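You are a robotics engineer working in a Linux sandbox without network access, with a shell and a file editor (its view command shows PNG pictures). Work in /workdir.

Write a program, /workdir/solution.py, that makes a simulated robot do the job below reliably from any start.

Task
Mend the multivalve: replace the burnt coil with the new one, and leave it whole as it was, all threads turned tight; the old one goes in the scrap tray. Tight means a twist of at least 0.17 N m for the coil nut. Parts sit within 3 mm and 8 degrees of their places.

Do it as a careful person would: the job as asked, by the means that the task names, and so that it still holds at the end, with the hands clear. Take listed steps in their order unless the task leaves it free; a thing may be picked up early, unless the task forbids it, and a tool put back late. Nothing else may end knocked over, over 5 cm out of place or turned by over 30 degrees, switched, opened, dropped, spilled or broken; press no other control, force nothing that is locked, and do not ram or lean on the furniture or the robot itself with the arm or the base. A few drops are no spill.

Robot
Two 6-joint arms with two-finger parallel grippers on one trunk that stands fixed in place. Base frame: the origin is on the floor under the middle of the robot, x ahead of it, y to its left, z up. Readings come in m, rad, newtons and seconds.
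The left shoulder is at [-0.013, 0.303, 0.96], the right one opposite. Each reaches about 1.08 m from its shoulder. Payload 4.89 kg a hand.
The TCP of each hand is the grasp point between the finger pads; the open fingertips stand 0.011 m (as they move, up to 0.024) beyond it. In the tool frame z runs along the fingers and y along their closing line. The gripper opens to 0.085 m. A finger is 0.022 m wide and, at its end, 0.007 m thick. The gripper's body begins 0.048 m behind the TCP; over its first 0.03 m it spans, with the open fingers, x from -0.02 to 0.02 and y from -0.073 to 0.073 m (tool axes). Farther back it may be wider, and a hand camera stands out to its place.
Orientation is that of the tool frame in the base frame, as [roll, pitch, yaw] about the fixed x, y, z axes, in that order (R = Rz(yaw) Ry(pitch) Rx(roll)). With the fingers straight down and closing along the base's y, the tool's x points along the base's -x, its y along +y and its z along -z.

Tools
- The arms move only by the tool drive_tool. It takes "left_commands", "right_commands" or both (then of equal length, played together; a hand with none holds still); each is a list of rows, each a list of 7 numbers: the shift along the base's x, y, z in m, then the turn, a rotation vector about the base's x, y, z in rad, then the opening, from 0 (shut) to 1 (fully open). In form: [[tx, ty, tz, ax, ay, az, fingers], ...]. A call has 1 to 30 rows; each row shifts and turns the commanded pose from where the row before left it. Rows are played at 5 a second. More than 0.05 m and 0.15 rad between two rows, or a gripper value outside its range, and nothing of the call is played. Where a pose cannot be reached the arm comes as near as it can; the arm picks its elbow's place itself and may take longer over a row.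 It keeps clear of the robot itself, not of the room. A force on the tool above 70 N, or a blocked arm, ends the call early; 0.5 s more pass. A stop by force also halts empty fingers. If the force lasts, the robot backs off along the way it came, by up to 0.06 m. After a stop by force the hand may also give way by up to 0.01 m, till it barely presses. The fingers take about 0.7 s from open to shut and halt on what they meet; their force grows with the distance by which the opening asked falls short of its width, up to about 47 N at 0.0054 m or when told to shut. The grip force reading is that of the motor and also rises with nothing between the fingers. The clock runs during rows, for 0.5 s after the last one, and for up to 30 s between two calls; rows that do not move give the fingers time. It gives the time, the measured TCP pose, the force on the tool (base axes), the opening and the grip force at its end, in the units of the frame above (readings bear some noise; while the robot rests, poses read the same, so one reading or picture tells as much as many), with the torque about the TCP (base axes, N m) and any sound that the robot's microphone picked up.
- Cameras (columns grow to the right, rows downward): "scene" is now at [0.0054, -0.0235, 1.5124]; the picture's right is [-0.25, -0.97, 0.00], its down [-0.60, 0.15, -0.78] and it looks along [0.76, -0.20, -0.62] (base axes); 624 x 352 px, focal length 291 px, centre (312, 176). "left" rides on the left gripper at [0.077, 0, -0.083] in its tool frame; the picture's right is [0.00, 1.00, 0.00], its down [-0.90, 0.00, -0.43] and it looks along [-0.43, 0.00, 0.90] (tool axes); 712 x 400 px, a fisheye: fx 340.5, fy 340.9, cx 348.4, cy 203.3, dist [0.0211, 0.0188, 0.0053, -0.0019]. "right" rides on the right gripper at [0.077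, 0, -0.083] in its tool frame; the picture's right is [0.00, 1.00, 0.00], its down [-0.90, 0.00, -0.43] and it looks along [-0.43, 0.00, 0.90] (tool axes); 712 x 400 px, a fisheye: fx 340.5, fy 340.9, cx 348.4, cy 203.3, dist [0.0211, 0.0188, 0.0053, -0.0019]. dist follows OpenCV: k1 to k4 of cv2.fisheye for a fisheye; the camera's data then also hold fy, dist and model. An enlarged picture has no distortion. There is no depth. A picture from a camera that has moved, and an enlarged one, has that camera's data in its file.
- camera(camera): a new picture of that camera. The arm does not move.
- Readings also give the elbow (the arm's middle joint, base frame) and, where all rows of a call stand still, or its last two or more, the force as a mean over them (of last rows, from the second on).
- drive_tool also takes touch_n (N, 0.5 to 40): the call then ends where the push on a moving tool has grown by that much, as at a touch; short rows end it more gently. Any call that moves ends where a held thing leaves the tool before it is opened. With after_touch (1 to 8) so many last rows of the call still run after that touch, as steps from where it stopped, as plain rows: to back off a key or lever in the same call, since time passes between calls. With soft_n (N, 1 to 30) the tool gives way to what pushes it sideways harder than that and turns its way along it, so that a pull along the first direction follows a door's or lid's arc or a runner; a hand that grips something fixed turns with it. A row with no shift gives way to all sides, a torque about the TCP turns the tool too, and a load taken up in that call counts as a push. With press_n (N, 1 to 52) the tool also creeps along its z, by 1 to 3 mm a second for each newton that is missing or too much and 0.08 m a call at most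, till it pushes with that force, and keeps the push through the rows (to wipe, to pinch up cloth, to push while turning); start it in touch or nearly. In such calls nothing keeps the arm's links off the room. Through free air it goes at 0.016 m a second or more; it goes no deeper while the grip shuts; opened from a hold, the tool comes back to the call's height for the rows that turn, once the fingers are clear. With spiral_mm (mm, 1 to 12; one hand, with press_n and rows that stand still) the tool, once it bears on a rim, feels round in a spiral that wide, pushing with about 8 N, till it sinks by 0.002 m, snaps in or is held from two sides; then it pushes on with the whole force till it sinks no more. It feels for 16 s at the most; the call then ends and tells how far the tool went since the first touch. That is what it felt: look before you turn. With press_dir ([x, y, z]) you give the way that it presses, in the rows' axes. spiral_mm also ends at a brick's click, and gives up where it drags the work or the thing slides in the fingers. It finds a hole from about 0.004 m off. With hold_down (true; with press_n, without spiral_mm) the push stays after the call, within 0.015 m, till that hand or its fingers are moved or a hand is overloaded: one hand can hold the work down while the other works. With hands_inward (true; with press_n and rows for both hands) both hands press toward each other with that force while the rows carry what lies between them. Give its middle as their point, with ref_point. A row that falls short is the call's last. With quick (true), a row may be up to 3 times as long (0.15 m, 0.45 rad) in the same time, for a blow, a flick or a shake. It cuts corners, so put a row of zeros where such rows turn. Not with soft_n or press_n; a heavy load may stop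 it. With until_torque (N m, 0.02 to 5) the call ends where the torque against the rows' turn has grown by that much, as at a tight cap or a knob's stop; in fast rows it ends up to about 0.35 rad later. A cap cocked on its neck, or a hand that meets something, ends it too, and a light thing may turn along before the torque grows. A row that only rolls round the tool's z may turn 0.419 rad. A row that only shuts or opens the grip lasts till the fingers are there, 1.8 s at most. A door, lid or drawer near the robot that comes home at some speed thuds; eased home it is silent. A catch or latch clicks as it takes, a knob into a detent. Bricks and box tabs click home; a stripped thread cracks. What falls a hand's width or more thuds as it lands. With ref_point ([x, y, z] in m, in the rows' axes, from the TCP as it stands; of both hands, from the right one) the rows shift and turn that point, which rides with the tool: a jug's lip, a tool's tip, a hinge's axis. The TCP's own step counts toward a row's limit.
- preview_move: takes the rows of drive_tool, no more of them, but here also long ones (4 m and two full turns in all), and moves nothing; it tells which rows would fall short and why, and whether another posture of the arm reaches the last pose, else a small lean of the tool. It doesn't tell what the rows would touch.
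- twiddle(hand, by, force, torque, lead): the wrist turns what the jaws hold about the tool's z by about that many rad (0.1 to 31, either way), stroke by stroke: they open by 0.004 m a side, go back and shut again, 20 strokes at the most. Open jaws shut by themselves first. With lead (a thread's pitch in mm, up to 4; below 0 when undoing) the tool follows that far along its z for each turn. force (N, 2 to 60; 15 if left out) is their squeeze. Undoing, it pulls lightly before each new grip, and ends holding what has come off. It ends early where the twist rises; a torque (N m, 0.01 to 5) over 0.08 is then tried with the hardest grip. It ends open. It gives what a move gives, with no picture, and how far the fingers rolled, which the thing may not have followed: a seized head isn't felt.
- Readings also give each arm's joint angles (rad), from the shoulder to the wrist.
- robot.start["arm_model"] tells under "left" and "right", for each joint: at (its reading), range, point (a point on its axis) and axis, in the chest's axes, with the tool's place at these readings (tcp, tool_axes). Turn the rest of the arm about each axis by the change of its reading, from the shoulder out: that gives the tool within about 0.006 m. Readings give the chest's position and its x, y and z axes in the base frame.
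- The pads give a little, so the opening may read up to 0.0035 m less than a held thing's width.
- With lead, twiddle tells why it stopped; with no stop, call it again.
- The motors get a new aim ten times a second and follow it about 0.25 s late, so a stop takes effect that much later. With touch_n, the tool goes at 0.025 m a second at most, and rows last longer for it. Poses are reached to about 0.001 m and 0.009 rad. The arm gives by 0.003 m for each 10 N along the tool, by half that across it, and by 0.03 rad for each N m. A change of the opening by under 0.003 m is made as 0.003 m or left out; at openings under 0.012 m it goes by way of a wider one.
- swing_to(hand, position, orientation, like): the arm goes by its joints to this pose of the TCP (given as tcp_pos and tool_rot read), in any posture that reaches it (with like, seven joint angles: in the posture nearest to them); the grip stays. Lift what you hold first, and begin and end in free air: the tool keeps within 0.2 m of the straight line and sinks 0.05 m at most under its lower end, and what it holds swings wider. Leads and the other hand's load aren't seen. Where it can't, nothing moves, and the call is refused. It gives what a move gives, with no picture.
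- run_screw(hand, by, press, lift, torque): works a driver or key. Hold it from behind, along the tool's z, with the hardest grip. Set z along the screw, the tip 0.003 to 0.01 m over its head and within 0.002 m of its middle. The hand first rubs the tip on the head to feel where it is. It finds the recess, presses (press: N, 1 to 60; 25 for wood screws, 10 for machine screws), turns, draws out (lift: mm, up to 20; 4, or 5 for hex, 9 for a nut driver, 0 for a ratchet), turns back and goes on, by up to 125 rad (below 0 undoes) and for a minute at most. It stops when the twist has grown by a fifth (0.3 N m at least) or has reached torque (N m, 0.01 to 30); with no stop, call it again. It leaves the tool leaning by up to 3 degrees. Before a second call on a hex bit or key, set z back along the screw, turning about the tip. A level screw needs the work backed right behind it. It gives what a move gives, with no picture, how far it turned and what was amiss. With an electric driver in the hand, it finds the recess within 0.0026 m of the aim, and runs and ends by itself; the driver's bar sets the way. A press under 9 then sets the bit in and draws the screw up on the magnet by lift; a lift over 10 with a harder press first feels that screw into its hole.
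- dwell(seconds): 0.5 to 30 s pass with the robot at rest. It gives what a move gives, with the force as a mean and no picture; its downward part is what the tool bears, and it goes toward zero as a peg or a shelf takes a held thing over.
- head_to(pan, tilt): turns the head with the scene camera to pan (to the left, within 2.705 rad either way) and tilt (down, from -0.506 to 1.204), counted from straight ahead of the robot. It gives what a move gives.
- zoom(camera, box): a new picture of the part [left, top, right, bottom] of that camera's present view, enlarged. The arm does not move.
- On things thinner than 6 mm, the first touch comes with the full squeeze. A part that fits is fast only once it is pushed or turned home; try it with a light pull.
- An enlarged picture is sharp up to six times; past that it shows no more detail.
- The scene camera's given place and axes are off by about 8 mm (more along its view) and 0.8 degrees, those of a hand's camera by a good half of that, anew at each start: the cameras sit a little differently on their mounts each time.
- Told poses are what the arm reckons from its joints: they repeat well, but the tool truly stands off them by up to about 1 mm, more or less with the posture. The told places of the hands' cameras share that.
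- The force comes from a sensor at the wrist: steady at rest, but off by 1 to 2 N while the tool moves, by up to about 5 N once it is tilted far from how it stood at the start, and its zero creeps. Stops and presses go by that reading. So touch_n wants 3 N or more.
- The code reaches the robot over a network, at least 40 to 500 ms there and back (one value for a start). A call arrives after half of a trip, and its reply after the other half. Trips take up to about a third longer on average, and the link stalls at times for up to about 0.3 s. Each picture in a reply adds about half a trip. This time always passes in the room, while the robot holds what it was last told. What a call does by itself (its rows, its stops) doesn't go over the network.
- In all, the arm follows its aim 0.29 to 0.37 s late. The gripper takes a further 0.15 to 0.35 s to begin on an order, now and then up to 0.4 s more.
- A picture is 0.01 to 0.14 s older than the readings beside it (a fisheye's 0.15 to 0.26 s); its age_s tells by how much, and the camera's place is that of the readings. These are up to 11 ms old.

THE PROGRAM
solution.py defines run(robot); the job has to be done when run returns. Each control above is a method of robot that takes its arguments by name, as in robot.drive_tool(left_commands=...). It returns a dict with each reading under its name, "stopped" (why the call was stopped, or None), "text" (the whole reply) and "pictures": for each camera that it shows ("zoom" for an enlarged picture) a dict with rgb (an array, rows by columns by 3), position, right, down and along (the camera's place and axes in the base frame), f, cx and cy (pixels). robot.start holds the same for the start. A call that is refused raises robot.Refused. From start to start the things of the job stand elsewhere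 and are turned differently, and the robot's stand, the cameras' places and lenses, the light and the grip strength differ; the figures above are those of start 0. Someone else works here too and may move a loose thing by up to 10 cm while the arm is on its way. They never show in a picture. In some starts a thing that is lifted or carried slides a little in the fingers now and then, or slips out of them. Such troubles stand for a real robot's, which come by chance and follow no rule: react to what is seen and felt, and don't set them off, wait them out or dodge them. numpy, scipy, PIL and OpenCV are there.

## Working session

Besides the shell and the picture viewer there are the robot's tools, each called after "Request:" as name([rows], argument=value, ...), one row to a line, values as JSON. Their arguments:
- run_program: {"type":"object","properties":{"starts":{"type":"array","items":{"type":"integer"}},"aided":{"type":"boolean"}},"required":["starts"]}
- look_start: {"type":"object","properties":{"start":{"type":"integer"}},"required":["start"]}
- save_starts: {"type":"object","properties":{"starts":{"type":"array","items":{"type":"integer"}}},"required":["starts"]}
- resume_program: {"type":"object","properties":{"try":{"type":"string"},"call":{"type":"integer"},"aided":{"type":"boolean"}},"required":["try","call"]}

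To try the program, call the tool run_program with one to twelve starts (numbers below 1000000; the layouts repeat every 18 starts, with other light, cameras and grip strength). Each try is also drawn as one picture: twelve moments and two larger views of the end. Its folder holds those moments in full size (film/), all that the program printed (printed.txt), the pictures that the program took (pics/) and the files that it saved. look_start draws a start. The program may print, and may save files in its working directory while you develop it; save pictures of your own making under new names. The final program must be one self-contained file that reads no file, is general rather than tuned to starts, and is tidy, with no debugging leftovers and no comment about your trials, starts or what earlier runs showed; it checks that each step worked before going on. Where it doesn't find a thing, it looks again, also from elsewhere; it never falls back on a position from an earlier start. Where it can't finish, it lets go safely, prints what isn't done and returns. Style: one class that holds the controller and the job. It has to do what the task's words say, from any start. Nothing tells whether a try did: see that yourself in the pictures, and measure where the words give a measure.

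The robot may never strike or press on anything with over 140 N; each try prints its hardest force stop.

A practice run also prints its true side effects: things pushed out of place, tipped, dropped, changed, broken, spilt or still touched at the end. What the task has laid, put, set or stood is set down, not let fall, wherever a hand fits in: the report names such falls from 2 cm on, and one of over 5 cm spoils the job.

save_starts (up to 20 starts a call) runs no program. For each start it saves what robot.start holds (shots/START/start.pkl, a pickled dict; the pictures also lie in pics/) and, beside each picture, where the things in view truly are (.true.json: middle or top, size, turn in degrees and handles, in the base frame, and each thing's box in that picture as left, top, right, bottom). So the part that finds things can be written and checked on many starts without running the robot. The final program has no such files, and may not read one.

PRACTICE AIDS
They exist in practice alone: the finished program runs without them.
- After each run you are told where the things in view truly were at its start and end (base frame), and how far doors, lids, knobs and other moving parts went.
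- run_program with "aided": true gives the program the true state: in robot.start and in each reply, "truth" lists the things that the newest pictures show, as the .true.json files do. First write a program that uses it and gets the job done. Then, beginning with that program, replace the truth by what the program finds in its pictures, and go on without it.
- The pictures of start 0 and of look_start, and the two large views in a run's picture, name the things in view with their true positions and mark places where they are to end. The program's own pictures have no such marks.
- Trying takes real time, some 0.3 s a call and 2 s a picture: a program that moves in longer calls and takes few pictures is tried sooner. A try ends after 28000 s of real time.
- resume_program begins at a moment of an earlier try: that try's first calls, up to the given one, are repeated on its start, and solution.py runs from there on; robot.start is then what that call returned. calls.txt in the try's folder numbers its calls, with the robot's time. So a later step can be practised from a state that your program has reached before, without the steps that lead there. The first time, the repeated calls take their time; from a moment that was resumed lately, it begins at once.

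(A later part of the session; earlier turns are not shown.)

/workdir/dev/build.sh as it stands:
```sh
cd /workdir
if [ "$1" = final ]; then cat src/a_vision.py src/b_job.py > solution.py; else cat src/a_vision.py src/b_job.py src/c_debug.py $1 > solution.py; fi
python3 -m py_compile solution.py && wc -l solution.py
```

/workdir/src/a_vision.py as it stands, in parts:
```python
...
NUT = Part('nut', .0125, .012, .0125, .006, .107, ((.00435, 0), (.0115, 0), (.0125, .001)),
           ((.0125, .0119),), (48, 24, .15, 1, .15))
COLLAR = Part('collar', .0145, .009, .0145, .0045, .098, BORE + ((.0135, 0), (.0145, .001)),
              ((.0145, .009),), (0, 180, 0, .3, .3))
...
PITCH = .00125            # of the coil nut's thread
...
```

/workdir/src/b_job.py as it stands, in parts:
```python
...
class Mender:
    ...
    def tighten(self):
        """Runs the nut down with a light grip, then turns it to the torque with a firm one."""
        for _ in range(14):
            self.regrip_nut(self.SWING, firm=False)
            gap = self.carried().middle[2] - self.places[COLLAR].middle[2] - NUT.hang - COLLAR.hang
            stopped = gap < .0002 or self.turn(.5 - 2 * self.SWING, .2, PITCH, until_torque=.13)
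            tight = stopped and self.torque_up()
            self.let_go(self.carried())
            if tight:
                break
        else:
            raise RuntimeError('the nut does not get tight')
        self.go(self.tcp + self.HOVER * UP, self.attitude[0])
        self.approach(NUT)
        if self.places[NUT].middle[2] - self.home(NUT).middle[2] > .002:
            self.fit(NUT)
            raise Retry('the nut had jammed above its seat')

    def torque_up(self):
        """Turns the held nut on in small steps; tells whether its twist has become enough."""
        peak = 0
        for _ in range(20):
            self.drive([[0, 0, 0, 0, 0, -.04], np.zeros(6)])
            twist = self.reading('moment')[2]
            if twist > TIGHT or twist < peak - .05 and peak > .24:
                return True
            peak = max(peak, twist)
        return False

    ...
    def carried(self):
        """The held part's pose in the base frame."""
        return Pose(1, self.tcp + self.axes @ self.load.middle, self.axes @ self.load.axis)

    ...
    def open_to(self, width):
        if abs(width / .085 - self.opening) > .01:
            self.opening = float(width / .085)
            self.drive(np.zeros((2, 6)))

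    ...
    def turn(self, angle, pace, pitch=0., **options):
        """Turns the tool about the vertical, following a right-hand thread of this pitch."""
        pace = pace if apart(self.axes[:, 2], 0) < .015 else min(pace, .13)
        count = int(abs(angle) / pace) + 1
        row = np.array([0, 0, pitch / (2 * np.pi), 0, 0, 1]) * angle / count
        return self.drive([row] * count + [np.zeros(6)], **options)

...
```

```bash
cd /workdir; python3 - <<'E'
import pickle,json
d=pickle.load(open('runs/012_start1/see046.pkl','rb'))
for k,v in d['truth'].items(): print(k, json.dumps(v)[:700])
d=pickle.load(open('runs/012_start1/see027.pkl','rb'))
for k,v in d['truth'].items(): print(k, json.dumps(v)[:700])
E
cat shots/1/pics/*scene*.true.json | head -c 5000
```

```text
coil {"name": "coil", "centre": [0.777, 0.365, 0.846], "size": [0.032, 0.03, 0.03], "yaw": -129.0, "tilt": 0, "foot_top_z": [0.831, 0.861]}
sealing collar {"name": "sealing collar", "centre": [0.778, 0.365, 0.866], "size": [0.029, 0.028, 0.009], "yaw": -43.0, "tilt": 0, "foot_top_z": [0.861, 0.87]}
coil nut {"name": "coil nut", "centre": [0.778, 0.364, 0.876], "size": [0.025, 0.025, 0.012], "yaw": 108.0, "tilt": 0, "foot_top_z": [0.87, 0.882]}
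housing lid {"name": "housing lid", "centre": [0.79, 0.353, 0.865], "size": [0.116, 0.116, 0.08], "yaw": -40.0, "tilt": 0, "foot_top_z": [0.825, 0.905]}
burnt coil {"name": "burnt coil", "centre": [0.708, 0.545, 0.782], "size": [0.032, 0.03, 0.03], "yaw": -94.0, "tilt": 0, "foot_top_z": [0.767, 0.797]}
scrap {"name": "scrap", "top": [0.708, 0.546, 0.767], "size": [0.104, 0.084], "yaw": -39.0}
multivalve {"name": "multivalve", "centre": [0.79, 0.353, 0.82], "size": [0.17, 0.14, 0.114], "yaw": -42.0, "tilt": 0, "foot_top_z": [0.763, 0.877]}
duster {"name": "duster", "centre": [0.607, 0.41, 0.775], "corners": [[0.624, 0.345, 0.767], [0.678, 0.428, 0.775], [0.568, 0.47, 0.773], [0.54, 0.389, 0.787]], "top_z": 0.796, "own_corners": [[0.596, 0.475, 0.766], [0.587, 0.469, 0.772], [0.568, 0.47, 0.773], [0.593, 0.475, 0.784]], "lies_open": 0.29}
scrap tray {"name": "scrap tray", "centre": [0.708, 0.546, 0.776], "size": [0.11, 0.09, 0.025], "yaw": -39.0, "tilt": 0, "foot_top_z": [0.763, 0.788]}
next turn key {"name": "next turn key", "centre": [0.464, 0.561, 0.79], "handles": [[0.464, 0.561, 0.793]], "moves": "slides", "axis": [0.0, 0.0, -1.0], "now": -0.0, "shut_open": [0.0, 0.003]}
leaflet {"name": "leaflet", "centre": [1.041, 0.689, 0.896], "size": [0.42, 0.193, 0.265], "yaw": -38.0, "tilt": 0, "foot_top_z": [0.763, 1.029]}
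quotation sheet {"name": "quotation sheet", "centre": [1.158, 0.135, 0.996], "corners": [[1.218, -0.037, 0.996], [1.34, 0.134, 0.996], [1.098, 0.306, 0.995], [0.976, 0.135, 0.996]], "top_z": 0.996, "own_corners": [[1.098, 0.306, 0.995], [0.976, 0.135, 0.996], [1.218, -0.037, 0.996], [1.34, 0.134, 0.996]], "lies_open": 1.0}
turn call box {"name": "turn call box", "centre": [0.451, 0.573, 0.775], "size": [0.1, 0.08, 0.024], "yaw": -42.0, "tilt": 0, "foot_top_z": [0.763, 0.787]}
coil {"name": "coil", "centre": [0.888, 0.186, 0.778], "size": [0.032, 0.03, 0.03], "yaw": -142.0, "tilt": 0, "foot_top_z": [0.763, 0.793]}
sealing collar {"name": "sealing collar", "centre": [0.73, 0.218, 0.768], "size": [0.029, 0.028, 0.009], "yaw": -53.0, "tilt": 0, "foot_top_z": [0.763, 0.772]}
coil nut {"name": "coil nut", "centre": [0.67, 0.278, 0.769], "size": [0.025, 0.025, 0.012], "yaw": -22.0, "tilt": 0, "foot_top_z": [0.763, 0.775]}
housing lid {"name": "housing lid", "centre": [0.881, 0.518, 0.803], "size": [0.116, 0.116, 0.08], "yaw": -31.0, "tilt": 0, "foot_top_z": [0.763, 0.843]}
burnt coil {"name": "burnt coil", "centre": [0.708, 0.545, 0.782], "size": [0.032, 0.03, 0.03], "yaw": -94.0, "tilt": 0, "foot_top_z": [0.767, 0.797]}
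scrap {"name": "scrap", "top": [0.708, 0.546, 0.767], "size": [0.104, 0.084], "yaw": -39.0}
multivalve {"name": "multivalve", "centre": [0.79, 0.353, 0.82], "size": [0.17, 0.14, 0.114], "yaw": -42.0, "tilt": 0, "foot_top_z": [0.763, 0.877]}
quotation sheet {"name": "quotation sheet", "centre": [1.158, 0.135, 0.996], "corners": [[1.218, -0.037, 0.996], [1.34, 0.134, 0.996], [1.098, 0.306, 0.995], [0.976, 0.135, 0.996]], "top_z": 0.996, "own_corners": [[1.098, 0.306, 0.995], [0.976, 0.135, 0.996], [1.218, -0.037, 0.996], [1.34, 0.134, 0.996]], "lies_open": 1.0}
duster {"name": "duster", "centre": [0.607, 0.41, 0.775], "corners": [[0.624, 0.345, 0.767], [0.678, 0.428, 0.775], [0.568, 0.47, 0.773], [0.54, 0.389, 0.787]], "top_z": 0.796, "own_corners": [[0.596, 0.475, 0.766], [0.587, 0.469, 0.772], [0.568, 0.47, 0.773], [0.593, 0.475, 0.784]], "lies_open": 0.29}
pen {"name": "pen", "centre": [1.208, 0.074, 1.0], "size": [0.142, 0.012, 0.01], "yaw": -97.0, "tilt": 21, "foot_top_z": [0.993, 1.007]}
desk printer {"name": "desk printer", "centre": [1.28, 0.167, 0.879], "size": [0.42, 0.4, 0.232], "yaw": -42.0, "tilt": 0, "foot_top_z": [0.763, 0.995]}
scrap tray {"name": "scrap tray", "centre": [0.708, 0.546, 0.776], "size": [0.11, 0.09, 0.025], "yaw": -39.0, "tilt": 0, "foot_top_z": [0.763, 0.788]}
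delivery note {"name": "delivery note", "centre": [1.258, 0.346, 0.996], "corners": [[1.27, 0.242, 0.996], [1.362, 0.358, 0.996], [1.246, 0.45, 0.996], [1.154, 0.334, 0.996]], "top_z": 0.997, "own_corners": [[1.246, 0.45, 0.996], [1.154, 0.334, 0.996], [1.27, 0.242, 0.996], [1.362, 0.358, 0.996]], "lies_open": 1.0}
{"time_s": 0.0, "things": [{"name": "coil", "centre": [0.888, 0.186, 0.778], "size": [0.032, 0.03, 0.03], "yaw": -142.0, "tilt": 0, "foot_top_z": [0.763, 0.793], "box": [353, 182, 361, 192]}, {"name": "sealing collar", "centre": [0.778, 0.364, 0.866], "size": [0.029, 0.028, 0.009], "yaw": -42.0, "tilt": 0, "foot_top_z": [0.861, 0.87]}, {"name": "coil nut", "centre": [0.778, 0.364, 0.877], "size": [0.025, 0.025, 0.012], "yaw": -141.0, "tilt": 0, "foot_top_z": [0.871, 0.883]}, {"name": "housing lid", "centre": [0.79, 0.353, 0.865], "size": [0.116, 0.116, 0.08], "yaw": -42.0, "tilt": 0, "foot_top_z": [0.825, 0.905], "box": [301, 162, 329, 190]}, {"name": "burnt coil", "centre": [0.778, 0.364, 0.846], "size": [0.032, 0.03, 0.03], "yaw": -42.0, "tilt": 0, "foot_top_z": [0.831, 0.861], "box": [307, 176, 315, 184]}, {"name": "scrap", "top": [0.708, 0.546, 0.767], "size": [0.104, 0.084], "yaw": -39.0}, {"name": "next turn key", "centre": [0.464, 0.561, 0.79], "handles": [[0.464, 0.561, 0.793]], "moves": "slides", "axis": [0.0, 0.0, -1.0], "now": -0.0, "shut_open": [0.0, 0.003], "box": [221, 219, 235, 231]}, {"name": "back turn key", "centre": [0.43, 0.592, 0.79], "handles": [[0.43, 0.592, 0.793]], "moves": "slides", "axis": [0.0, 0.0, -1.0], "now": -0.0, "shut_open": [0.0, 0.003], "box": [211, 224, 220, 234]}, {"name": "turn call box", "centre": [0.451, 0.573, 0.775], "size": [0.1, 0.08, 0.024], "yaw": -42.0, "tilt": 0, "foot_top_z": [0.763, 0.787], "box": [208, 217,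 240, 242]}, {"name": "duster", "centre": [0.607, 0.41, 0.775], "corners": [[0.624, 0.345, 0.767], [0.678, 0.428, 0.775], [0.568, 0.47, 0.773], [0.54, 0.389, 0.787]], "top_z": 0.796, "own_corners": [[0.596, 0.475, 0.766], [0.587, 0.469, 0.772], [0.568, 0.47, 0.773], [0.593, 0.475, 0.784]], "lies_open": 0.29, "box": [265, 200, 300, 228]}]}
```

```bash
cd /workdir; python3 - <<'E'
p='src/b_job.py'; s=open(p).read()
s=s.replace("""            gap = self.carried().middle[2] - self.places[COLLAR].middle[2] - NUT.hang - COLLAR.hang
            stopped = gap < .0002 or self.turn(.5 - 2 * self.SWING, .2, PITCH, until_torque=.13)
            tight = stopped and self.torque_up()
""","""            tight = self.turn(.5 - 2 * self.SWING, .2, PITCH, until_torque=.13) and self.torque_up()
""")
s=s.replace("""        peak = 0
        for _ in range(20):
""","""        self.open_to(0)
        peak = 0
        for _ in range(20):
""")
open(p,'w').write(s)
E
sh dev/build.sh
```

```text
998 solution.py
```

Request:
run_program(starts=[0,2,3,4,5,6], aided=true)

```text
start 0: the program ran to its end; ended at 615 s after 347 calls; force stops 0; side effects: none; picture: runs/013_start0/film.png
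truly, at the start (base frame, m): coil middle [0.827, -0.485, 0.777], turned -51.0 degrees; housing lid middle [0.81, -0.322, 0.864], turned -87.0 degrees; burnt coil middle [0.809, -0.305, 0.845], turned -87.0 degrees; scrap top [0.89, -0.127, 0.766], turned -84.0 degrees
truly, at the end (base frame, m): coil middle [0.809, -0.305, 0.845], turned -37.0 degrees; sealing collar middle [0.809, -0.305, 0.865], turned -85.0 degrees; coil nut middle [0.809, -0.305, 0.875], turned 101.0 degrees; housing lid middle [0.81, -0.322, 0.864], turned -86.0 degrees; burnt coil middle [0.886, -0.13, 0.781], turned -52.0 degrees; scrap top [0.89, -0.127, 0.766], turned -84.0 degrees; multivalve middle [0.81, -0.322, 0.819], turned -87.0 degrees; duster middle [0.721, -0.152, 0.774], its own corners [[0.76, -0.098, 0.765], [0.75, -0.095, 0.771], [0.737, -0.082, 0.772], [0.758, -0.096, 0.783]], 29% lying open; scrap tray middle [0.89, -0.127, 0.775], turned -84.0 degrees; leaflet middle [1.172, -0.306, 0.895], turned -88.0 degrees; quotation sheet middle [0.914, -0.737, 0.995], its own corners [[0.994, -0.573, 0.994], [0.786, -0.607, 0.995], [0.834, -0.9, 0.995], [1.042, -0.866, 0.995]], 100% lying open
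truly, parts that move: next turn key slides from 0 (shut) to 3 (open) mm: -0 at the start, -0 to -0 on the way, -0 at the end; back turn key slides from 0 (shut) to 3 (open) mm: -0 at the start, -0 to -0 on the way, -0 at the end; till cash key slides from 0 (shut) to 3 (open) mm: -0 at the start, -0 to -0 on the way, -0 at the end; till total key slides from 0 (shut) to 3 (open) mm: -0 at the start, -0 to -0 on the way, -0 at the end; till void key slides from 0 (shut) to 3 (open) mm: -0 at the start, -0 to -0 on the way, -0 at the end
The multivalve is mended.

start 2: the program ran to its end; ended at 214 s after 116 calls; force stops 0; side effects: none; picture: runs/013_start2/film.png
truly, at the start (base frame, m): coil middle [1.018, 0.132, 0.771], turned 167.0 degrees; sealing collar middle [0.864, 0.213, 0.858], turned -51.0 degrees; coil nut middle [0.864, 0.213, 0.869], turned -51.0 degrees; housing lid middle [0.874, 0.2, 0.858], turned -51.0 degrees; burnt coil middle [0.864, 0.213, 0.839], turned -51.0 degrees; scrap top [0.823, 0.404, 0.76], turned -48.0 degrees; next turn key middle [0.585, 0.457, 0.783], slid to -0.0 (shut 0.0, open 0.003); back turn key middle [0.556, 0.493, 0.783], slid to -0.0 (shut 0.0, open 0.003); turn call box middle [0.574, 0.471, 0.768], turned -51.0 degrees
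truly, at the end (base frame, m): coil middle [1.018, 0.132, 0.771], turned 167.0 degrees; sealing collar middle [0.882, 0.259, 0.858], turned -46.0 degrees; coil nut middle [0.882, 0.259, 0.869], turned -46.0 degrees; housing lid middle [0.861, 0.285, 0.842], turned 7.0 degrees; burnt coil middle [0.882, 0.259, 0.839], turned -46.0 degrees; scrap top [0.823, 0.404, 0.76], turned -48.0 degrees; multivalve middle [0.894, 0.247, 0.813], turned -46.0 degrees; scrap tray middle [0.823, 0.404, 0.768], turned -48.0 degrees; duster middle [0.702, 0.285, 0.767], its own corners [[0.702, 0.351, 0.759], [0.692, 0.347, 0.764], [0.674, 0.351, 0.765], [0.698, 0.352, 0.777]], 29% lying open; leaflet middle [1.188, 0.398, 0.888], turned -54.0 degrees
truly, parts that move: next turn key slides from 0 (shut) to 3 (open) mm: -0 at the start, -0 to -0 on the way, -0 at the end; back turn key slides from 0 (shut) to 3 (open) mm: -0 at the start, -0 to -0 on the way, -0 at the end; till cash key slides from 0 (shut) to 3 (open) mm: -0 at the start, -0 to -0 on the way, -0 at the end; till total key slides from 0 (shut) to 3 (open) mm: -0 at the start, -0 to -0 on the way, -0 at the end
Trying again to find the valve, the tray and the new coil: the arm fell short of a pose
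Trying again to find the valve, the tray and the new coil: the arm fell short of a pose
Trying again to find the valve, the tray and the new coil: the arm fell short of a pose
Trying again to find the valve, the tray and the new coil: the arm fell short of a pose
Trying again to find the valve, the tray and the new coil: the arm fell short of a pose
Trying again to find the valve, the tray and the new coil: the arm fell short of a pose
Trying again to find the valve, the tray and the new coil: the views of the knob disagree
Stopped: could not find the valve, the tray and the new coil. Not done: find the valve, the tray and the new coil; take the lid off; find the post; take the nut off; take the collar off; put the burnt coil in the scrap tray; fit the new coil; fit the collar; start the nut on its thread; tighten the nut; press the lid on

start 3: the program ran to its end; ended at 555 s after 368 calls; force stops 0; side effects: none; picture: runs/013_start3/film.png
truly, at the start (base frame, m): coil middle [0.945, -0.419, 0.784], turned 60.0 degrees; sealing collar middle [0.81, -0.289, 0.872], turned -84.0 degrees; coil nut middle [0.81, -0.289, 0.883], turned 98.0 degrees; housing lid middle [0.811, -0.306, 0.872], turned -84.0 degrees; burnt coil middle [0.81, -0.289, 0.852], turned -84.0 degrees; scrap top [0.88, -0.107, 0.773], turned -81.0 degrees; next turn key middle [0.709, 0.067, 0.796], slid to -0.0 (shut 0.0, open 0.003); back turn key middle [0.704, 0.113, 0.796], slid to -0.0 (shut 0.0, open 0.003); turn call box middle [0.707, 0.085, 0.781], turned -84.0 degrees; duster middle [0.713, -0.141, 0.781], its own corners [[0.749, -0.086, 0.772], [0.738, -0.083, 0.778], [0.725, -0.071, 0.779], [0.746, -0.083, 0.79]], 29% lying open
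truly, at the end (base frame, m): coil middle [0.945, -0.419, 0.784], turned 60.0 degrees; sealing collar middle [0.676, -0.351, 0.774], turned -89.0 degrees; coil nut middle [0.931, -0.231, 0.775], turned -122.0 degrees; housing lid middle [0.737, -0.531, 0.809], turned -102.0 degrees; burnt coil middle [0.879, -0.11, 0.788], turned -71.0 degrees; scrap top [0.88, -0.107, 0.773], turned -81.0 degrees; scrap tray middle [0.88, -0.107, 0.782], turned -81.0 degrees; duster middle [0.713, -0.141, 0.781], its own corners [[0.749, -0.086, 0.772], [0.738, -0.083, 0.778], [0.725, -0.071, 0.779], [0.746, -0.083, 0.79]], 29% lying open; multivalve middle [0.811, -0.306, 0.826], turned -84.0 degrees; next turn key middle [0.709, 0.067, 0.796], slid to -0.0 (shut 0.0, open 0.003); bulb kit box middle [0.895, 0.116, 0.804], turned -79.0 degrees; turn call box middle [0.707, 0.085, 0.781], turned -84.0 degrees; back turn key middle [0.704, 0.113, 0.796], slid to -0.0 (shut 0.0, open 0.003); till cash key middle [1.031, 0.115, 0.822], slid to -0.0 (shut 0.0, open 0.003); leaflet middle [1.166, -0.235, 0.902], turned -94.0 degrees; till total key middle [1.079, 0.121, 0.822], slid to -0.0 (shut 0.0, open 0.003)
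truly, parts that move: next turn key slides from 0 (shut) to 3 (open) mm: -0 at the start, -0 to -0 on the way, -0 at the end; back turn key slides from 0 (shut) to 3 (open) mm: -0 at the start, -0 to -0 on the way, -0 at the end; till cash key slides from 0 (shut) to 3 (open) mm: -0 at the start, -0 to -0 on the way, -0 at the end; till total key slides from 0 (shut) to 3 (open) mm: -0 at the start, -0 to -0 on the way, -0 at the end; till void key slides from 0 (shut) to 3 (open) mm: -0 at the start, -0 to -0 on the way, -0 at the end
Trying again to put the burnt coil in the scrap tray: it does not stand inside the tray
Trying again to put the burnt coil in the scrap tray: it does not stand inside the tray
Trying again to put the burnt coil in the scrap tray: it does not stand inside the tray
Trying again to put the burnt coil in the scrap tray: it does not stand inside the tray
Trying again to put the burnt coil in the scrap tray: it does not stand inside the tray
Trying again to put the burnt coil in the scrap tray: it does not stand inside the tray
Trying again to put the burnt coil in the scrap tray: it does not stand inside the tray
Stopped: could not put the burnt coil in the scrap tray. Not done: put the burnt coil in the scrap tray; fit the new coil; fit the collar; start the nut on its thread; tighten the nut; press the lid on

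start 4: the program ran to its end; ended at 676 s after 342 calls; force stops 0; side effects: none; picture: runs/013_start4/film.png
truly, at the start (base frame, m): coil middle [1.044, 0.145, 0.766], turned 101.0 degrees; sealing collar middle [0.805, 0.268, 0.853], turned -46.0 degrees; coil nut middle [0.805, 0.268, 0.865], turned 93.0 degrees; housing lid middle [0.816, 0.256, 0.853], turned -46.0 degrees; burnt coil middle [0.805, 0.268, 0.834], turned -46.0 degrees; scrap top [0.75, 0.455, 0.755], turned -43.0 degrees; next turn key middle [0.508, 0.49, 0.778], slid to -0.0 (shut 0.0, open 0.003); back turn key middle [0.476, 0.523, 0.778], slid to -0.0 (shut 0.0, open 0.003); turn call box middle [0.496, 0.503, 0.763], turned -46.0 degrees; coin middle [0.368, 0.625, 0.756], turned -136.0 degrees; bulb kit box middle [0.626, 0.642, 0.786], turned -41.0 degrees; duster middle [0.638, 0.327, 0.762], its own corners [[0.633, 0.393, 0.754], [0.623, 0.388, 0.759], [0.605, 0.39, 0.76], [0.629, 0.393, 0.772]], 29% lying open; coin middle [0.382, 0.65, 0.756], turned -136.0 degrees; coin middle [0.339, 0.63, 0.756], turned -136.0 degrees; oil filter box middle [0.529, 0.728, 0.801], turned -52.0 degrees; coin dish middle [0.357, 0.647, 0.76], turned -136.0 degrees
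truly, at the end (base frame, m): coil middle [0.805, 0.269, 0.834], turned 107.0 degrees; sealing collar middle [0.805, 0.268, 0.853], turned -46.0 degrees; coil nut middle [0.804, 0.268, 0.864], turned 56.0 degrees; housing lid middle [0.816, 0.256, 0.853], turned -46.0 degrees; burnt coil middle [0.74, 0.445, 0.77], turned -77.0 degrees; scrap top [0.747, 0.452, 0.755], turned -43.0 degrees; multivalve middle [0.816, 0.256, 0.808], turned -46.0 degrees; duster middle [0.638, 0.327, 0.762], its own corners [[0.633, 0.393, 0.754], [0.623, 0.388, 0.759], [0.605, 0.39, 0.76], [0.629, 0.393, 0.772]], 29% lying open; scrap tray middle [0.747, 0.452, 0.763], turned -43.0 degrees; leaflet middle [1.096, 0.502, 0.883], turned -61.0 degrees; quotation sheet middle [1.165, 0.009, 0.983], its own corners [[1.119, 0.185, 0.982], [0.984, 0.024, 0.983], [1.211, -0.167, 0.983], [1.346, -0.007, 0.983]], 100% lying open
truly, parts that move: next turn key slides from 0 (shut) to 3 (open) mm: -0 at the start, -0 to -0 on the way, -0 at the end; back turn key slides from 0 (shut) to 3 (open) mm: -0 at the start, -0 to -0 on the way, -0 at the end; till cash key slides from 0 (shut) to 3 (open) mm: -0 at the start, -0 to -0 on the way, -0 at the end; till total key slides from 0 (shut) to 3 (open) mm: -0 at the start, -0 to -0 on the way, -0 at the end; till void key slides from 0 (shut) to 3 (open) mm: -0 at the start, -0 to -0 on the way, -0 at the end; till no sale key slides from 0 (shut) to 3 (open) mm: -0 at the start, -0 to -0 on the way, -0 at the end
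The multivalve is mended.

start 5: the program ran to its end; ended at 686 s after 344 calls; force stops 0; side effects: none; picture: runs/013_start5/film.png
truly, at the start (base frame, m): coil middle [0.85, 0.163, 0.784], turned 40.0 degrees; sealing collar middle [0.753, 0.386, 0.872], turned -48.0 degrees; coil nut middle [0.753, 0.386, 0.884], turned 99.0 degrees; housing lid middle [0.765, 0.373, 0.871], turned -48.0 degrees; burnt coil middle [0.753, 0.386, 0.852], turned -48.0 degrees; scrap top [0.705, 0.575, 0.773], turned -45.0 degrees; next turn key middle [0.465, 0.617, 0.796], slid to -0.0 (shut 0.0, open 0.003); back turn key middle [0.434, 0.652, 0.796], slid to -0.0 (shut 0.0, open 0.003); turn call box middle [0.453, 0.631, 0.781], turned -48.0 degrees; duster middle [0.589, 0.45, 0.781], its own corners [[0.586, 0.516, 0.772], [0.576, 0.512, 0.778], [0.558, 0.515, 0.779], [0.582, 0.517, 0.79]], 29% lying open; bulb kit box middle [0.588, 0.765, 0.814], turned -135.0 degrees; scrap tray middle [0.705, 0.575, 0.782], turned -45.0 degrees
truly, at the end (base frame, m): coil middle [0.753, 0.386, 0.852], turned 57.0 degrees; sealing collar middle [0.754, 0.386, 0.872], turned -50.0 degrees; coil nut middle [0.753, 0.386, 0.882], turned 62.0 degrees; housing lid middle [0.765, 0.373, 0.871], turned -48.0 degrees; burnt coil middle [0.705, 0.575, 0.788], turned -8.0 degrees; scrap top [0.705, 0.575, 0.773], turned -45.0 degrees; multivalve middle [0.765, 0.373, 0.826], turned -48.0 degrees; duster middle [0.589, 0.45, 0.781], its own corners [[0.586, 0.516, 0.772], [0.576, 0.512, 0.778], [0.558, 0.515, 0.779], [0.582, 0.517, 0.79]], 29% lying open; scrap tray middle [0.705, 0.575, 0.782], turned -45.0 degrees; quotation sheet middle [1.105, 0.114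, 1.002], its own corners [[1.065, 0.291, 1.001], [0.924, 0.135, 1.002], [1.144, -0.064, 1.001], [1.285, 0.092, 1.001]], 100% lying open
truly, parts that move: next turn key slides from 0 (shut) to 3 (open) mm: -0 at the start, -0 to -0 on the way, -0 at the end; back turn key slides from 0 (shut) to 3 (open) mm: -0 at the start, -0 to -0 on the way, -0 at the end; till cash key slides from 0 (shut) to 3 (open) mm: -0 at the start, -0 to -0 on the way, -0 at the end; till total key slides from 0 (shut) to 3 (open) mm: -0 at the start, -0 to -0 on the way, -0 at the end; till void key slides from 0 (shut) to 3 (open) mm: -0 at the start, -0 to -0 on the way, -0 at the end
The multivalve is mended.

start 6: the program ran to its end; ended at 454 s after 259 calls; force stops 0; side effects: none; picture: runs/013_start6/film.png
truly, at the start (base frame, m): coil middle [0.941, 0.068, 0.768], turned -112.0 degrees; sealing collar middle [0.881, 0.292, 0.855], turned -41.0 degrees; coil nut middle [0.881, 0.292, 0.867], turned 68.0 degrees; housing lid middle [0.894, 0.281, 0.855], turned -41.0 degrees; burnt coil middle [0.881, 0.292, 0.836], turned -41.0 degrees; scrap top [0.81, 0.474, 0.757], turned -38.0 degrees; back turn key middle [0.532, 0.518, 0.78], slid to -0.0 (shut 0.0, open 0.003); next turn key middle [0.566, 0.487, 0.78], slid to -0.0 (shut 0.0, open 0.003); turn call box middle [0.553, 0.499, 0.765], turned -41.0 degrees; coin middle [0.415, 0.609, 0.758], turned -131.0 degrees; coin middle [0.386, 0.612, 0.758], turned -131.0 degrees; coin dish middle [0.402, 0.631, 0.762], turned -131.0 degrees; coin middle [0.427, 0.636, 0.758], turned -131.0 degrees
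truly, at the end (base frame, m): coil middle [0.881, 0.293, 0.836], turned -99.0 degrees; sealing collar middle [0.881, 0.292, 0.855], turned -52.0 degrees; coil nut middle [0.862, 0.166, 0.759], turned -110.0 degrees; housing lid middle [0.955, 0.446, 0.793], turned -31.0 degrees; burnt coil middle [0.812, 0.473, 0.772], turned -96.0 degrees; scrap top [0.81, 0.474, 0.757], turned -38.0 degrees; multivalve middle [0.894, 0.281, 0.81], turned -41.0 degrees; duster middle [0.709, 0.336, 0.764], its own corners [[0.699, 0.402, 0.756], [0.689, 0.396, 0.761], [0.671, 0.397, 0.762], [0.695, 0.402, 0.774]], 29% lying open; scrap tray middle [0.81, 0.474, 0.765], turned -38.0 degrees
truly, parts that move: back turn key slides from 0 (shut) to 3 (open) mm: -0 at the start, -0 to -0 on the way, -0 at the end; next turn key slides from 0 (shut) to 3 (open) mm: -0 at the start, -0 to -0 on the way, -0 at the end; till cash key slides from 0 (shut) to 3 (open) mm: -0 at the start, -0 to -0 on the way, -0 at the end; till total key slides from 0 (shut) to 3 (open) mm: -0 at the start, -0 to -0 on the way, -0 at the end; till void key slides from 0 (shut) to 3 (open) mm: -0 at the start, -0 to -0 on the way, -0 at the end; till no sale key slides from 0 (shut) to 3 (open) mm: -0 at the start, -0 to -0 on the way, -0 at the end
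Stopped: the place is out of reach. Not done: start the nut on its thread; tighten the nut; press the lid on
```

```bash
cd /workdir; cut -c1-170 runs/013_start2/log.txt | head -70
```

```text
SURVEY  t=0
      3.9 n14 [-92.1 -370.4 64.9] at [379.5 -419.8 1199.7] [-0.000 0.002] F [0.6 0.4 0.1] Mz -0.01 w 85.1 g 0 
      7.5 n13 [333.5 -100.6 -76.5] at [780.3 236.8 1079.1] [-0.065 -0.005] F [0.4 0.1 -0.3] Mz 0.00 w 85.1 g 0 
      8.9 n2 [-0.0 1.1 0.9] at [779.8 238.1 1080.6] [-0.065 0.007] F [0.0 -0.2 0.1] Mz 0.00 w 85.1 g 0 
    see#1 lid 0.51 [990.9 142.1 805.5] d [110.9 -57.9 -88.7] ax [0.000 0.000 1.000] ERR [116.9 -57.9 -84.5] tilt 0 yaw -51.0 0.4s
      12.6 n6 [65.0 7.3 -105.1] at [844.9 245.6 976.2] [-0.150 -0.002] F [-0.5 0.0 -0.1] Mz 0.02 w 85.1 g 0 
      14.0 n2 [-0.1 -0.2 -0.7] at [845.4 245.8 975.0] [-0.159 -0.002] F [-0.4 -0.4 0.0] Mz 0.01 w 85.1 g 0 
    see#2 lid 0.40 [1002.9 140.4 791.4] d [12.0 -1.8 -14.1] ax [0.000 0.000 1.000] ERR [128.9 -59.6 -98.6] tilt 0 yaw -51.0 0.2s
      17.9 n8 [1.9 -182.9 0.5] at [846.6 62.7 975.2] [-0.150 0.000] F [0.1 0.2 0.4] Mz 0.01 w 85.1 g 0 
      19.3 n2 [0.7 0.2 0.3] at [847.9 62.9 975.5] [-0.149 -0.000] F [-0.1 0.3 0.1] Mz 0.01 w 85.1 g 0 
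    see#3 lid 0.45 [1003.2 128.9 792.2] d [12.3 -13.2 -13.3] ax [0.000 0.000 1.000] ERR [129.2 -71.1 -97.8] tilt 0 yaw -51.0 0.2s
      25.7 n20 [75.9 99.3 -120.0] at [917.1 149.0 866.5] [-1.823 -0.000] F [-12.4 -28.8 19.9] Mz 1.39 w 86.1 g 1 
      27.1 n2 [6.7 13.2 -11.0] at [925.7 166.6 853.1] [-1.859 -0.016] F [-7.7 -22.5 15.5] Mz 1.13 w 86.1 g 1 
  !! survey Retry('the arm fell short of a pose')
SURVEY  t=27
      29.7 n2 [1.1 0.7 0.6] at [381.0 -419.5 1200.3] [-0.000 0.002] F [-0.1 0.0 -0.1] Mz -0.02 w 85.1 g 0 
      34.9 n21 [-145.6 71.2 227.0] at [784.2 247.1 1071.6] [-0.094 0.015] F [-0.3 0.1 -0.7] Mz -0.02 w 85.1 g 0  heard: pop
      36.3 n2 [-3.9 -9.2 8.4] at [780.2 237.7 1080.2] [-0.060 -0.000] F [0.3 0.3 -0.4] Mz -0.01 w 85.1 g 0 
    see#4 lid 0.32 [888.7 260.1 841.0] d [-11.3 10.1 -53.2] ax [0.000 0.000 1.000] ERR [-6.3 5.1 -51.0] tilt 7 yaw -51.0 0.3s
      39.9 n6 [-48.9 107.3 -69.2] at [731.6 345.2 1010.8] [-0.036 0.000] F [-0.3 -0.3 0.5] Mz 0.00 w 85.1 g 0 
      41.3 n2 [-0.3 -0.2 0.2] at [731.7 345.0 1010.8] [-0.027 -0.000] F [-0.2 -0.7 0.0] Mz 0.00 w 85.1 g 0 
    see#5 lid 0.35 [926.0 242.8 820.6] d [37.3 -17.3 -20.4] ax [0.000 0.000 1.000] ERR [31.0 -12.2 -71.4] tilt 7 yaw -51.0 0.2s
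      45.2 n8 [24.0 -180.8 0.2] at [755.1 164.1 1011.1] [-0.035 0.005] F [-0.2 0.2 -0.4] Mz 0.00 w 85.1 g 0 
      46.6 n2 [0.6 0.1 -0.1] at [755.8 164.0 1011.2] [-0.028 -0.002] F [0.1 -0.2 -0.3] Mz 0.00 w 85.1 g 0 
    see#6 lid 0.20 [869.4 253.3 855.1] d [-19.2 -6.8 14.1] ax [0.000 0.000 1.000] ERR [-25.6 -1.7 -36.9] tilt 7 yaw -51.0 0.3s
      53.0 n20 [132.9 96.1 -120.2] at [887.3 258.9 895.2] [-1.732 0.007] F [-2.6 -3.9 9.6] Mz 0.14 w 85.7 g 0 
      54.4 n2 [1.4 1.2 -4.2] at [888.1 259.6 895.2] [-1.735 0.002] F [-7.8 -5.4 16.3] Mz 0.08 w 85.7 g 1 
  !! survey Retry('the arm fell short of a pose')
SURVEY  t=54
      56.0 n2 [-1.1 -1.2 -0.7] at [379.5 -420.4 1199.7] [0.001 -0.006] F [0.2 0.3 0.8] Mz 0.00 w 85.1 g 0 
      61.0 n20 [-107.9 -21.8 184.8] at [781.9 239.7 1071.3] [-0.060 -0.007] F [0.2 0.0 -0.6] Mz 0.00 w 85.1 g 0 
      62.4 n2 [-1.6 -1.8 8.7] at [780.0 238.4 1079.3] [-0.068 -0.005] F [0.0 -0.4 0.0] Mz -0.02 w 85.1 g 0 
    see#7 lid 0.30 [888.6 260.0 840.2] d [-11.4 10.0 -54.0] ax [0.000 0.000 1.000] ERR [-6.4 5.0 -51.8] tilt 6 yaw -50.0 0.3s
      66.0 n6 [-48.8 106.6 -69.1] at [731.5 344.8 1011.1] [-0.034 0.002] F [0.5 -0.5 -0.1] Mz 0.02 w 85.1 g 0 
      67.4 n2 [-0.3 0.2 -0.9] at [731.4 345.0 1010.0] [-0.034 0.003] F [0.6 -0.5 -0.1] Mz 0.01 w 85.1 g 0 
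    see#8 lid 0.35 [925.8 243.0 820.7] d [37.2 -17.0 -19.5] ax [0.000 0.000 1.000] ERR [30.8 -12.0 -71.3] tilt 6 yaw -50.0 0.2s
      71.3 n8 [24.2 -180.9 0.2] at [754.6 163.9 1009.1] [-0.032 0.002] F [0.5 0.2 0.0] Mz 0.01 w 85.1 g 0 
      72.7 n2 [1.0 0.2 1.1] at [756.2 164.3 1011.0] [-0.023 -0.007] F [0.0 -0.3 0.0] Mz 0.00 w 85.1 g 0 
    see#9 lid 0.28 [948.7 251.1 783.3] d [60.1 -9.0 -56.9] ax [0.000 0.000 1.000] ERR [53.7 -3.9 -108.7] tilt 6 yaw -50.0 0.2s
      79.0 n20 [132.4 95.7 -120.8] at [887.8 258.5 895.2] [-1.737 0.007] F [-4.2 -3.6 9.5] Mz 0.12 w 85.7 g 0 
      80.5 n2 [0.8 1.5 -5.0] at [888.1 259.0 894.9] [-1.732 0.003] F [-5.2 -6.9 17.8] Mz 0.06 w 85.7 g 1 
  !! survey Retry('the arm fell short of a pose')
SURVEY  t=80
      82.1 n2 [0.4 0.3 0.2] at [379.7 -420.4 1199.8] [0.001 0.004] F [0.1 0.0 0.2] Mz 0.01 w 85.1 g 0 
      87.1 n20 [-107.8 -21.4 185.0] at [781.7 240.3 1070.2] [-0.065 -0.007] F [0.4 -0.2 -0.2] Mz -0.01 w 85.1 g 0 
      88.6 n2 [-1.4 -2.4 9.8] at [779.9 237.9 1079.6] [-0.065 -0.003] F [0.0 0.1 -0.2] Mz -0.01 w 85.1 g 0 
    see#10 lid 0.31 [888.7 260.3 840.3] d [-11.3 10.3 -53.9] ax [0.000 0.000 1.000] ERR [-6.3 5.3 -51.7] tilt 6 yaw -50.0 0.3s
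      92.2 n6 [-48.7 107.3 -69.3] at [731.7 345.5 1010.7] [-0.032 -0.002] F [0.3 0.2 0.7] Mz 0.01 w 85.1 g 0 
      93.6 n2 [-0.5 -0.3 -0.4] at [730.8 344.8 1009.7] [-0.033 -0.000] F [0.0 -0.6 0.2] Mz 0.00 w 85.1 g 0 
    see#11 lid 0.35 [925.8 242.7 820.9] d [37.2 -17.7 -19.4] ax [0.000 0.000 1.000] ERR [30.8 -12.3 -71.1] tilt 6 yaw -50.0 0.2s
      97.6 n8 [24.8 -180.4 0.6] at [756.1 164.4 1010.4] [-0.034 0.007] F [0.1 0.1 0.1] Mz 0.00 w 85.1 g 0 
      99.0 n2 [-0.5 -0.0 -0.1] at [755.1 164.2 1010.6] [-0.025 -0.002] F [-0.1 0.2 0.1] Mz -0.01 w 85.1 g 0 
    see#12 lid 0.24 [950.0 251.5 781.9] d [61.4 -8.8 -58.4] ax [0.000 0.000 1.000] ERR [55.0 -3.5 -110.1] tilt 6 yaw -50.0 0.2s
      105.3 n20 [133.6 96.1 -120.3] at [888.1 259.2 895.1] [-1.734 0.007] F [-4.9 -3.4 11.4] Mz 0.10 w 85.7 g 0 
      106.8 n2 [0.6 1.1 -4.8] at [888.2 259.2 894.9] [-1.735 0.002] F [-5.7 -5.2 18.3] Mz 0.18 w 85.7 g 2 
  !! survey Retry('the arm fell short of a pose')
SURVEY  t=107
      108.4 n2 [0.2 -0.1 -0.1] at [380.2 -420.1 1200.2] [0.001 -0.003] F [0.3 0.0 0.1] Mz 0.00 w 85.1 g 0 
      113.4 n20 [-107.9 -21.3 185.1] at [781.7 240.1 1070.2] [-0.060 -0.007] F [0.4 -0.3 -0.2] Mz -0.01 w 85.1 g 0 
      114.8 n2 [-1.4 -2.2 9.8] at [779.9 237.8 1080.4] [-0.069 -0.005] F [0.4 -0.4 0.0] Mz -0.02 w 85.1 g 0 
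    see#13 lid 0.31 [888.8 260.2 840.3] d [-11.2 10.2 -53.9] ax [0.000 0.000 1.000] ERR [-6.2 5.2 -51.7] tilt 6 yaw -50.0 0.4s
      118.5 n6 [-48.5 107.3 -70.1] at [731.4 345.5 1009.9] [-0.030 0.003] F [0.1 -0.5 0.2] Mz 0.01 w 85.1 g 0 
      119.9 n2 [-0.0 -0.4 0.4] at [731.5 345.3 1009.8] [-0.026 0.004] F [0.6 -0.7 0.4] Mz 0.01 w 85.1 g 0 
    see#14 lid 0.36 [926.0 243.1 821.2] d [37.1 -17.1 -19.0] ax [0.000 0.000 1.000] ERR [31.0 -11.9 -70.8] tilt 6 yaw -50.0 0.3s
      123.8 n8 [24.3 -181.0 0.5] at [755.6 164.2 1010.6] [-0.035 -0.005] F [0.1 0.0 0.2] Mz 0.01 w 85.1 g 0 
      125.2 n2 [0.2 0.1 -0.3] at [756.1 164.3 1010.1] [-0.036 0.004] F [0.2 -0.1 0.1] Mz 0.01 w 85.1 g 0 
    see#15 lid 0.25 [949.9 251.3 782.5] d [61.1 -8.9 -57.8] ax [0.000 0.000 1.000] ERR [54.9 -3.7 -109.5] tilt 6 yaw -50.0 0.3s
      131.6 n20 [132.7 95.9 -119.8] at [885.9 257.3 895.4] [-1.723 0.003] F [-10.7 -4.9 10.7] Mz 0.12 w 85.7 g 1 
      133.0 n2 [2.9 2.9 -5.1] at [890.1 260.6 894.8] [-1.739 -0.002] F [-7.7 -5.0 18.3] Mz 0.17 w 86.1 g 2 
  !! survey Retry('the arm fell short of a pose')
```

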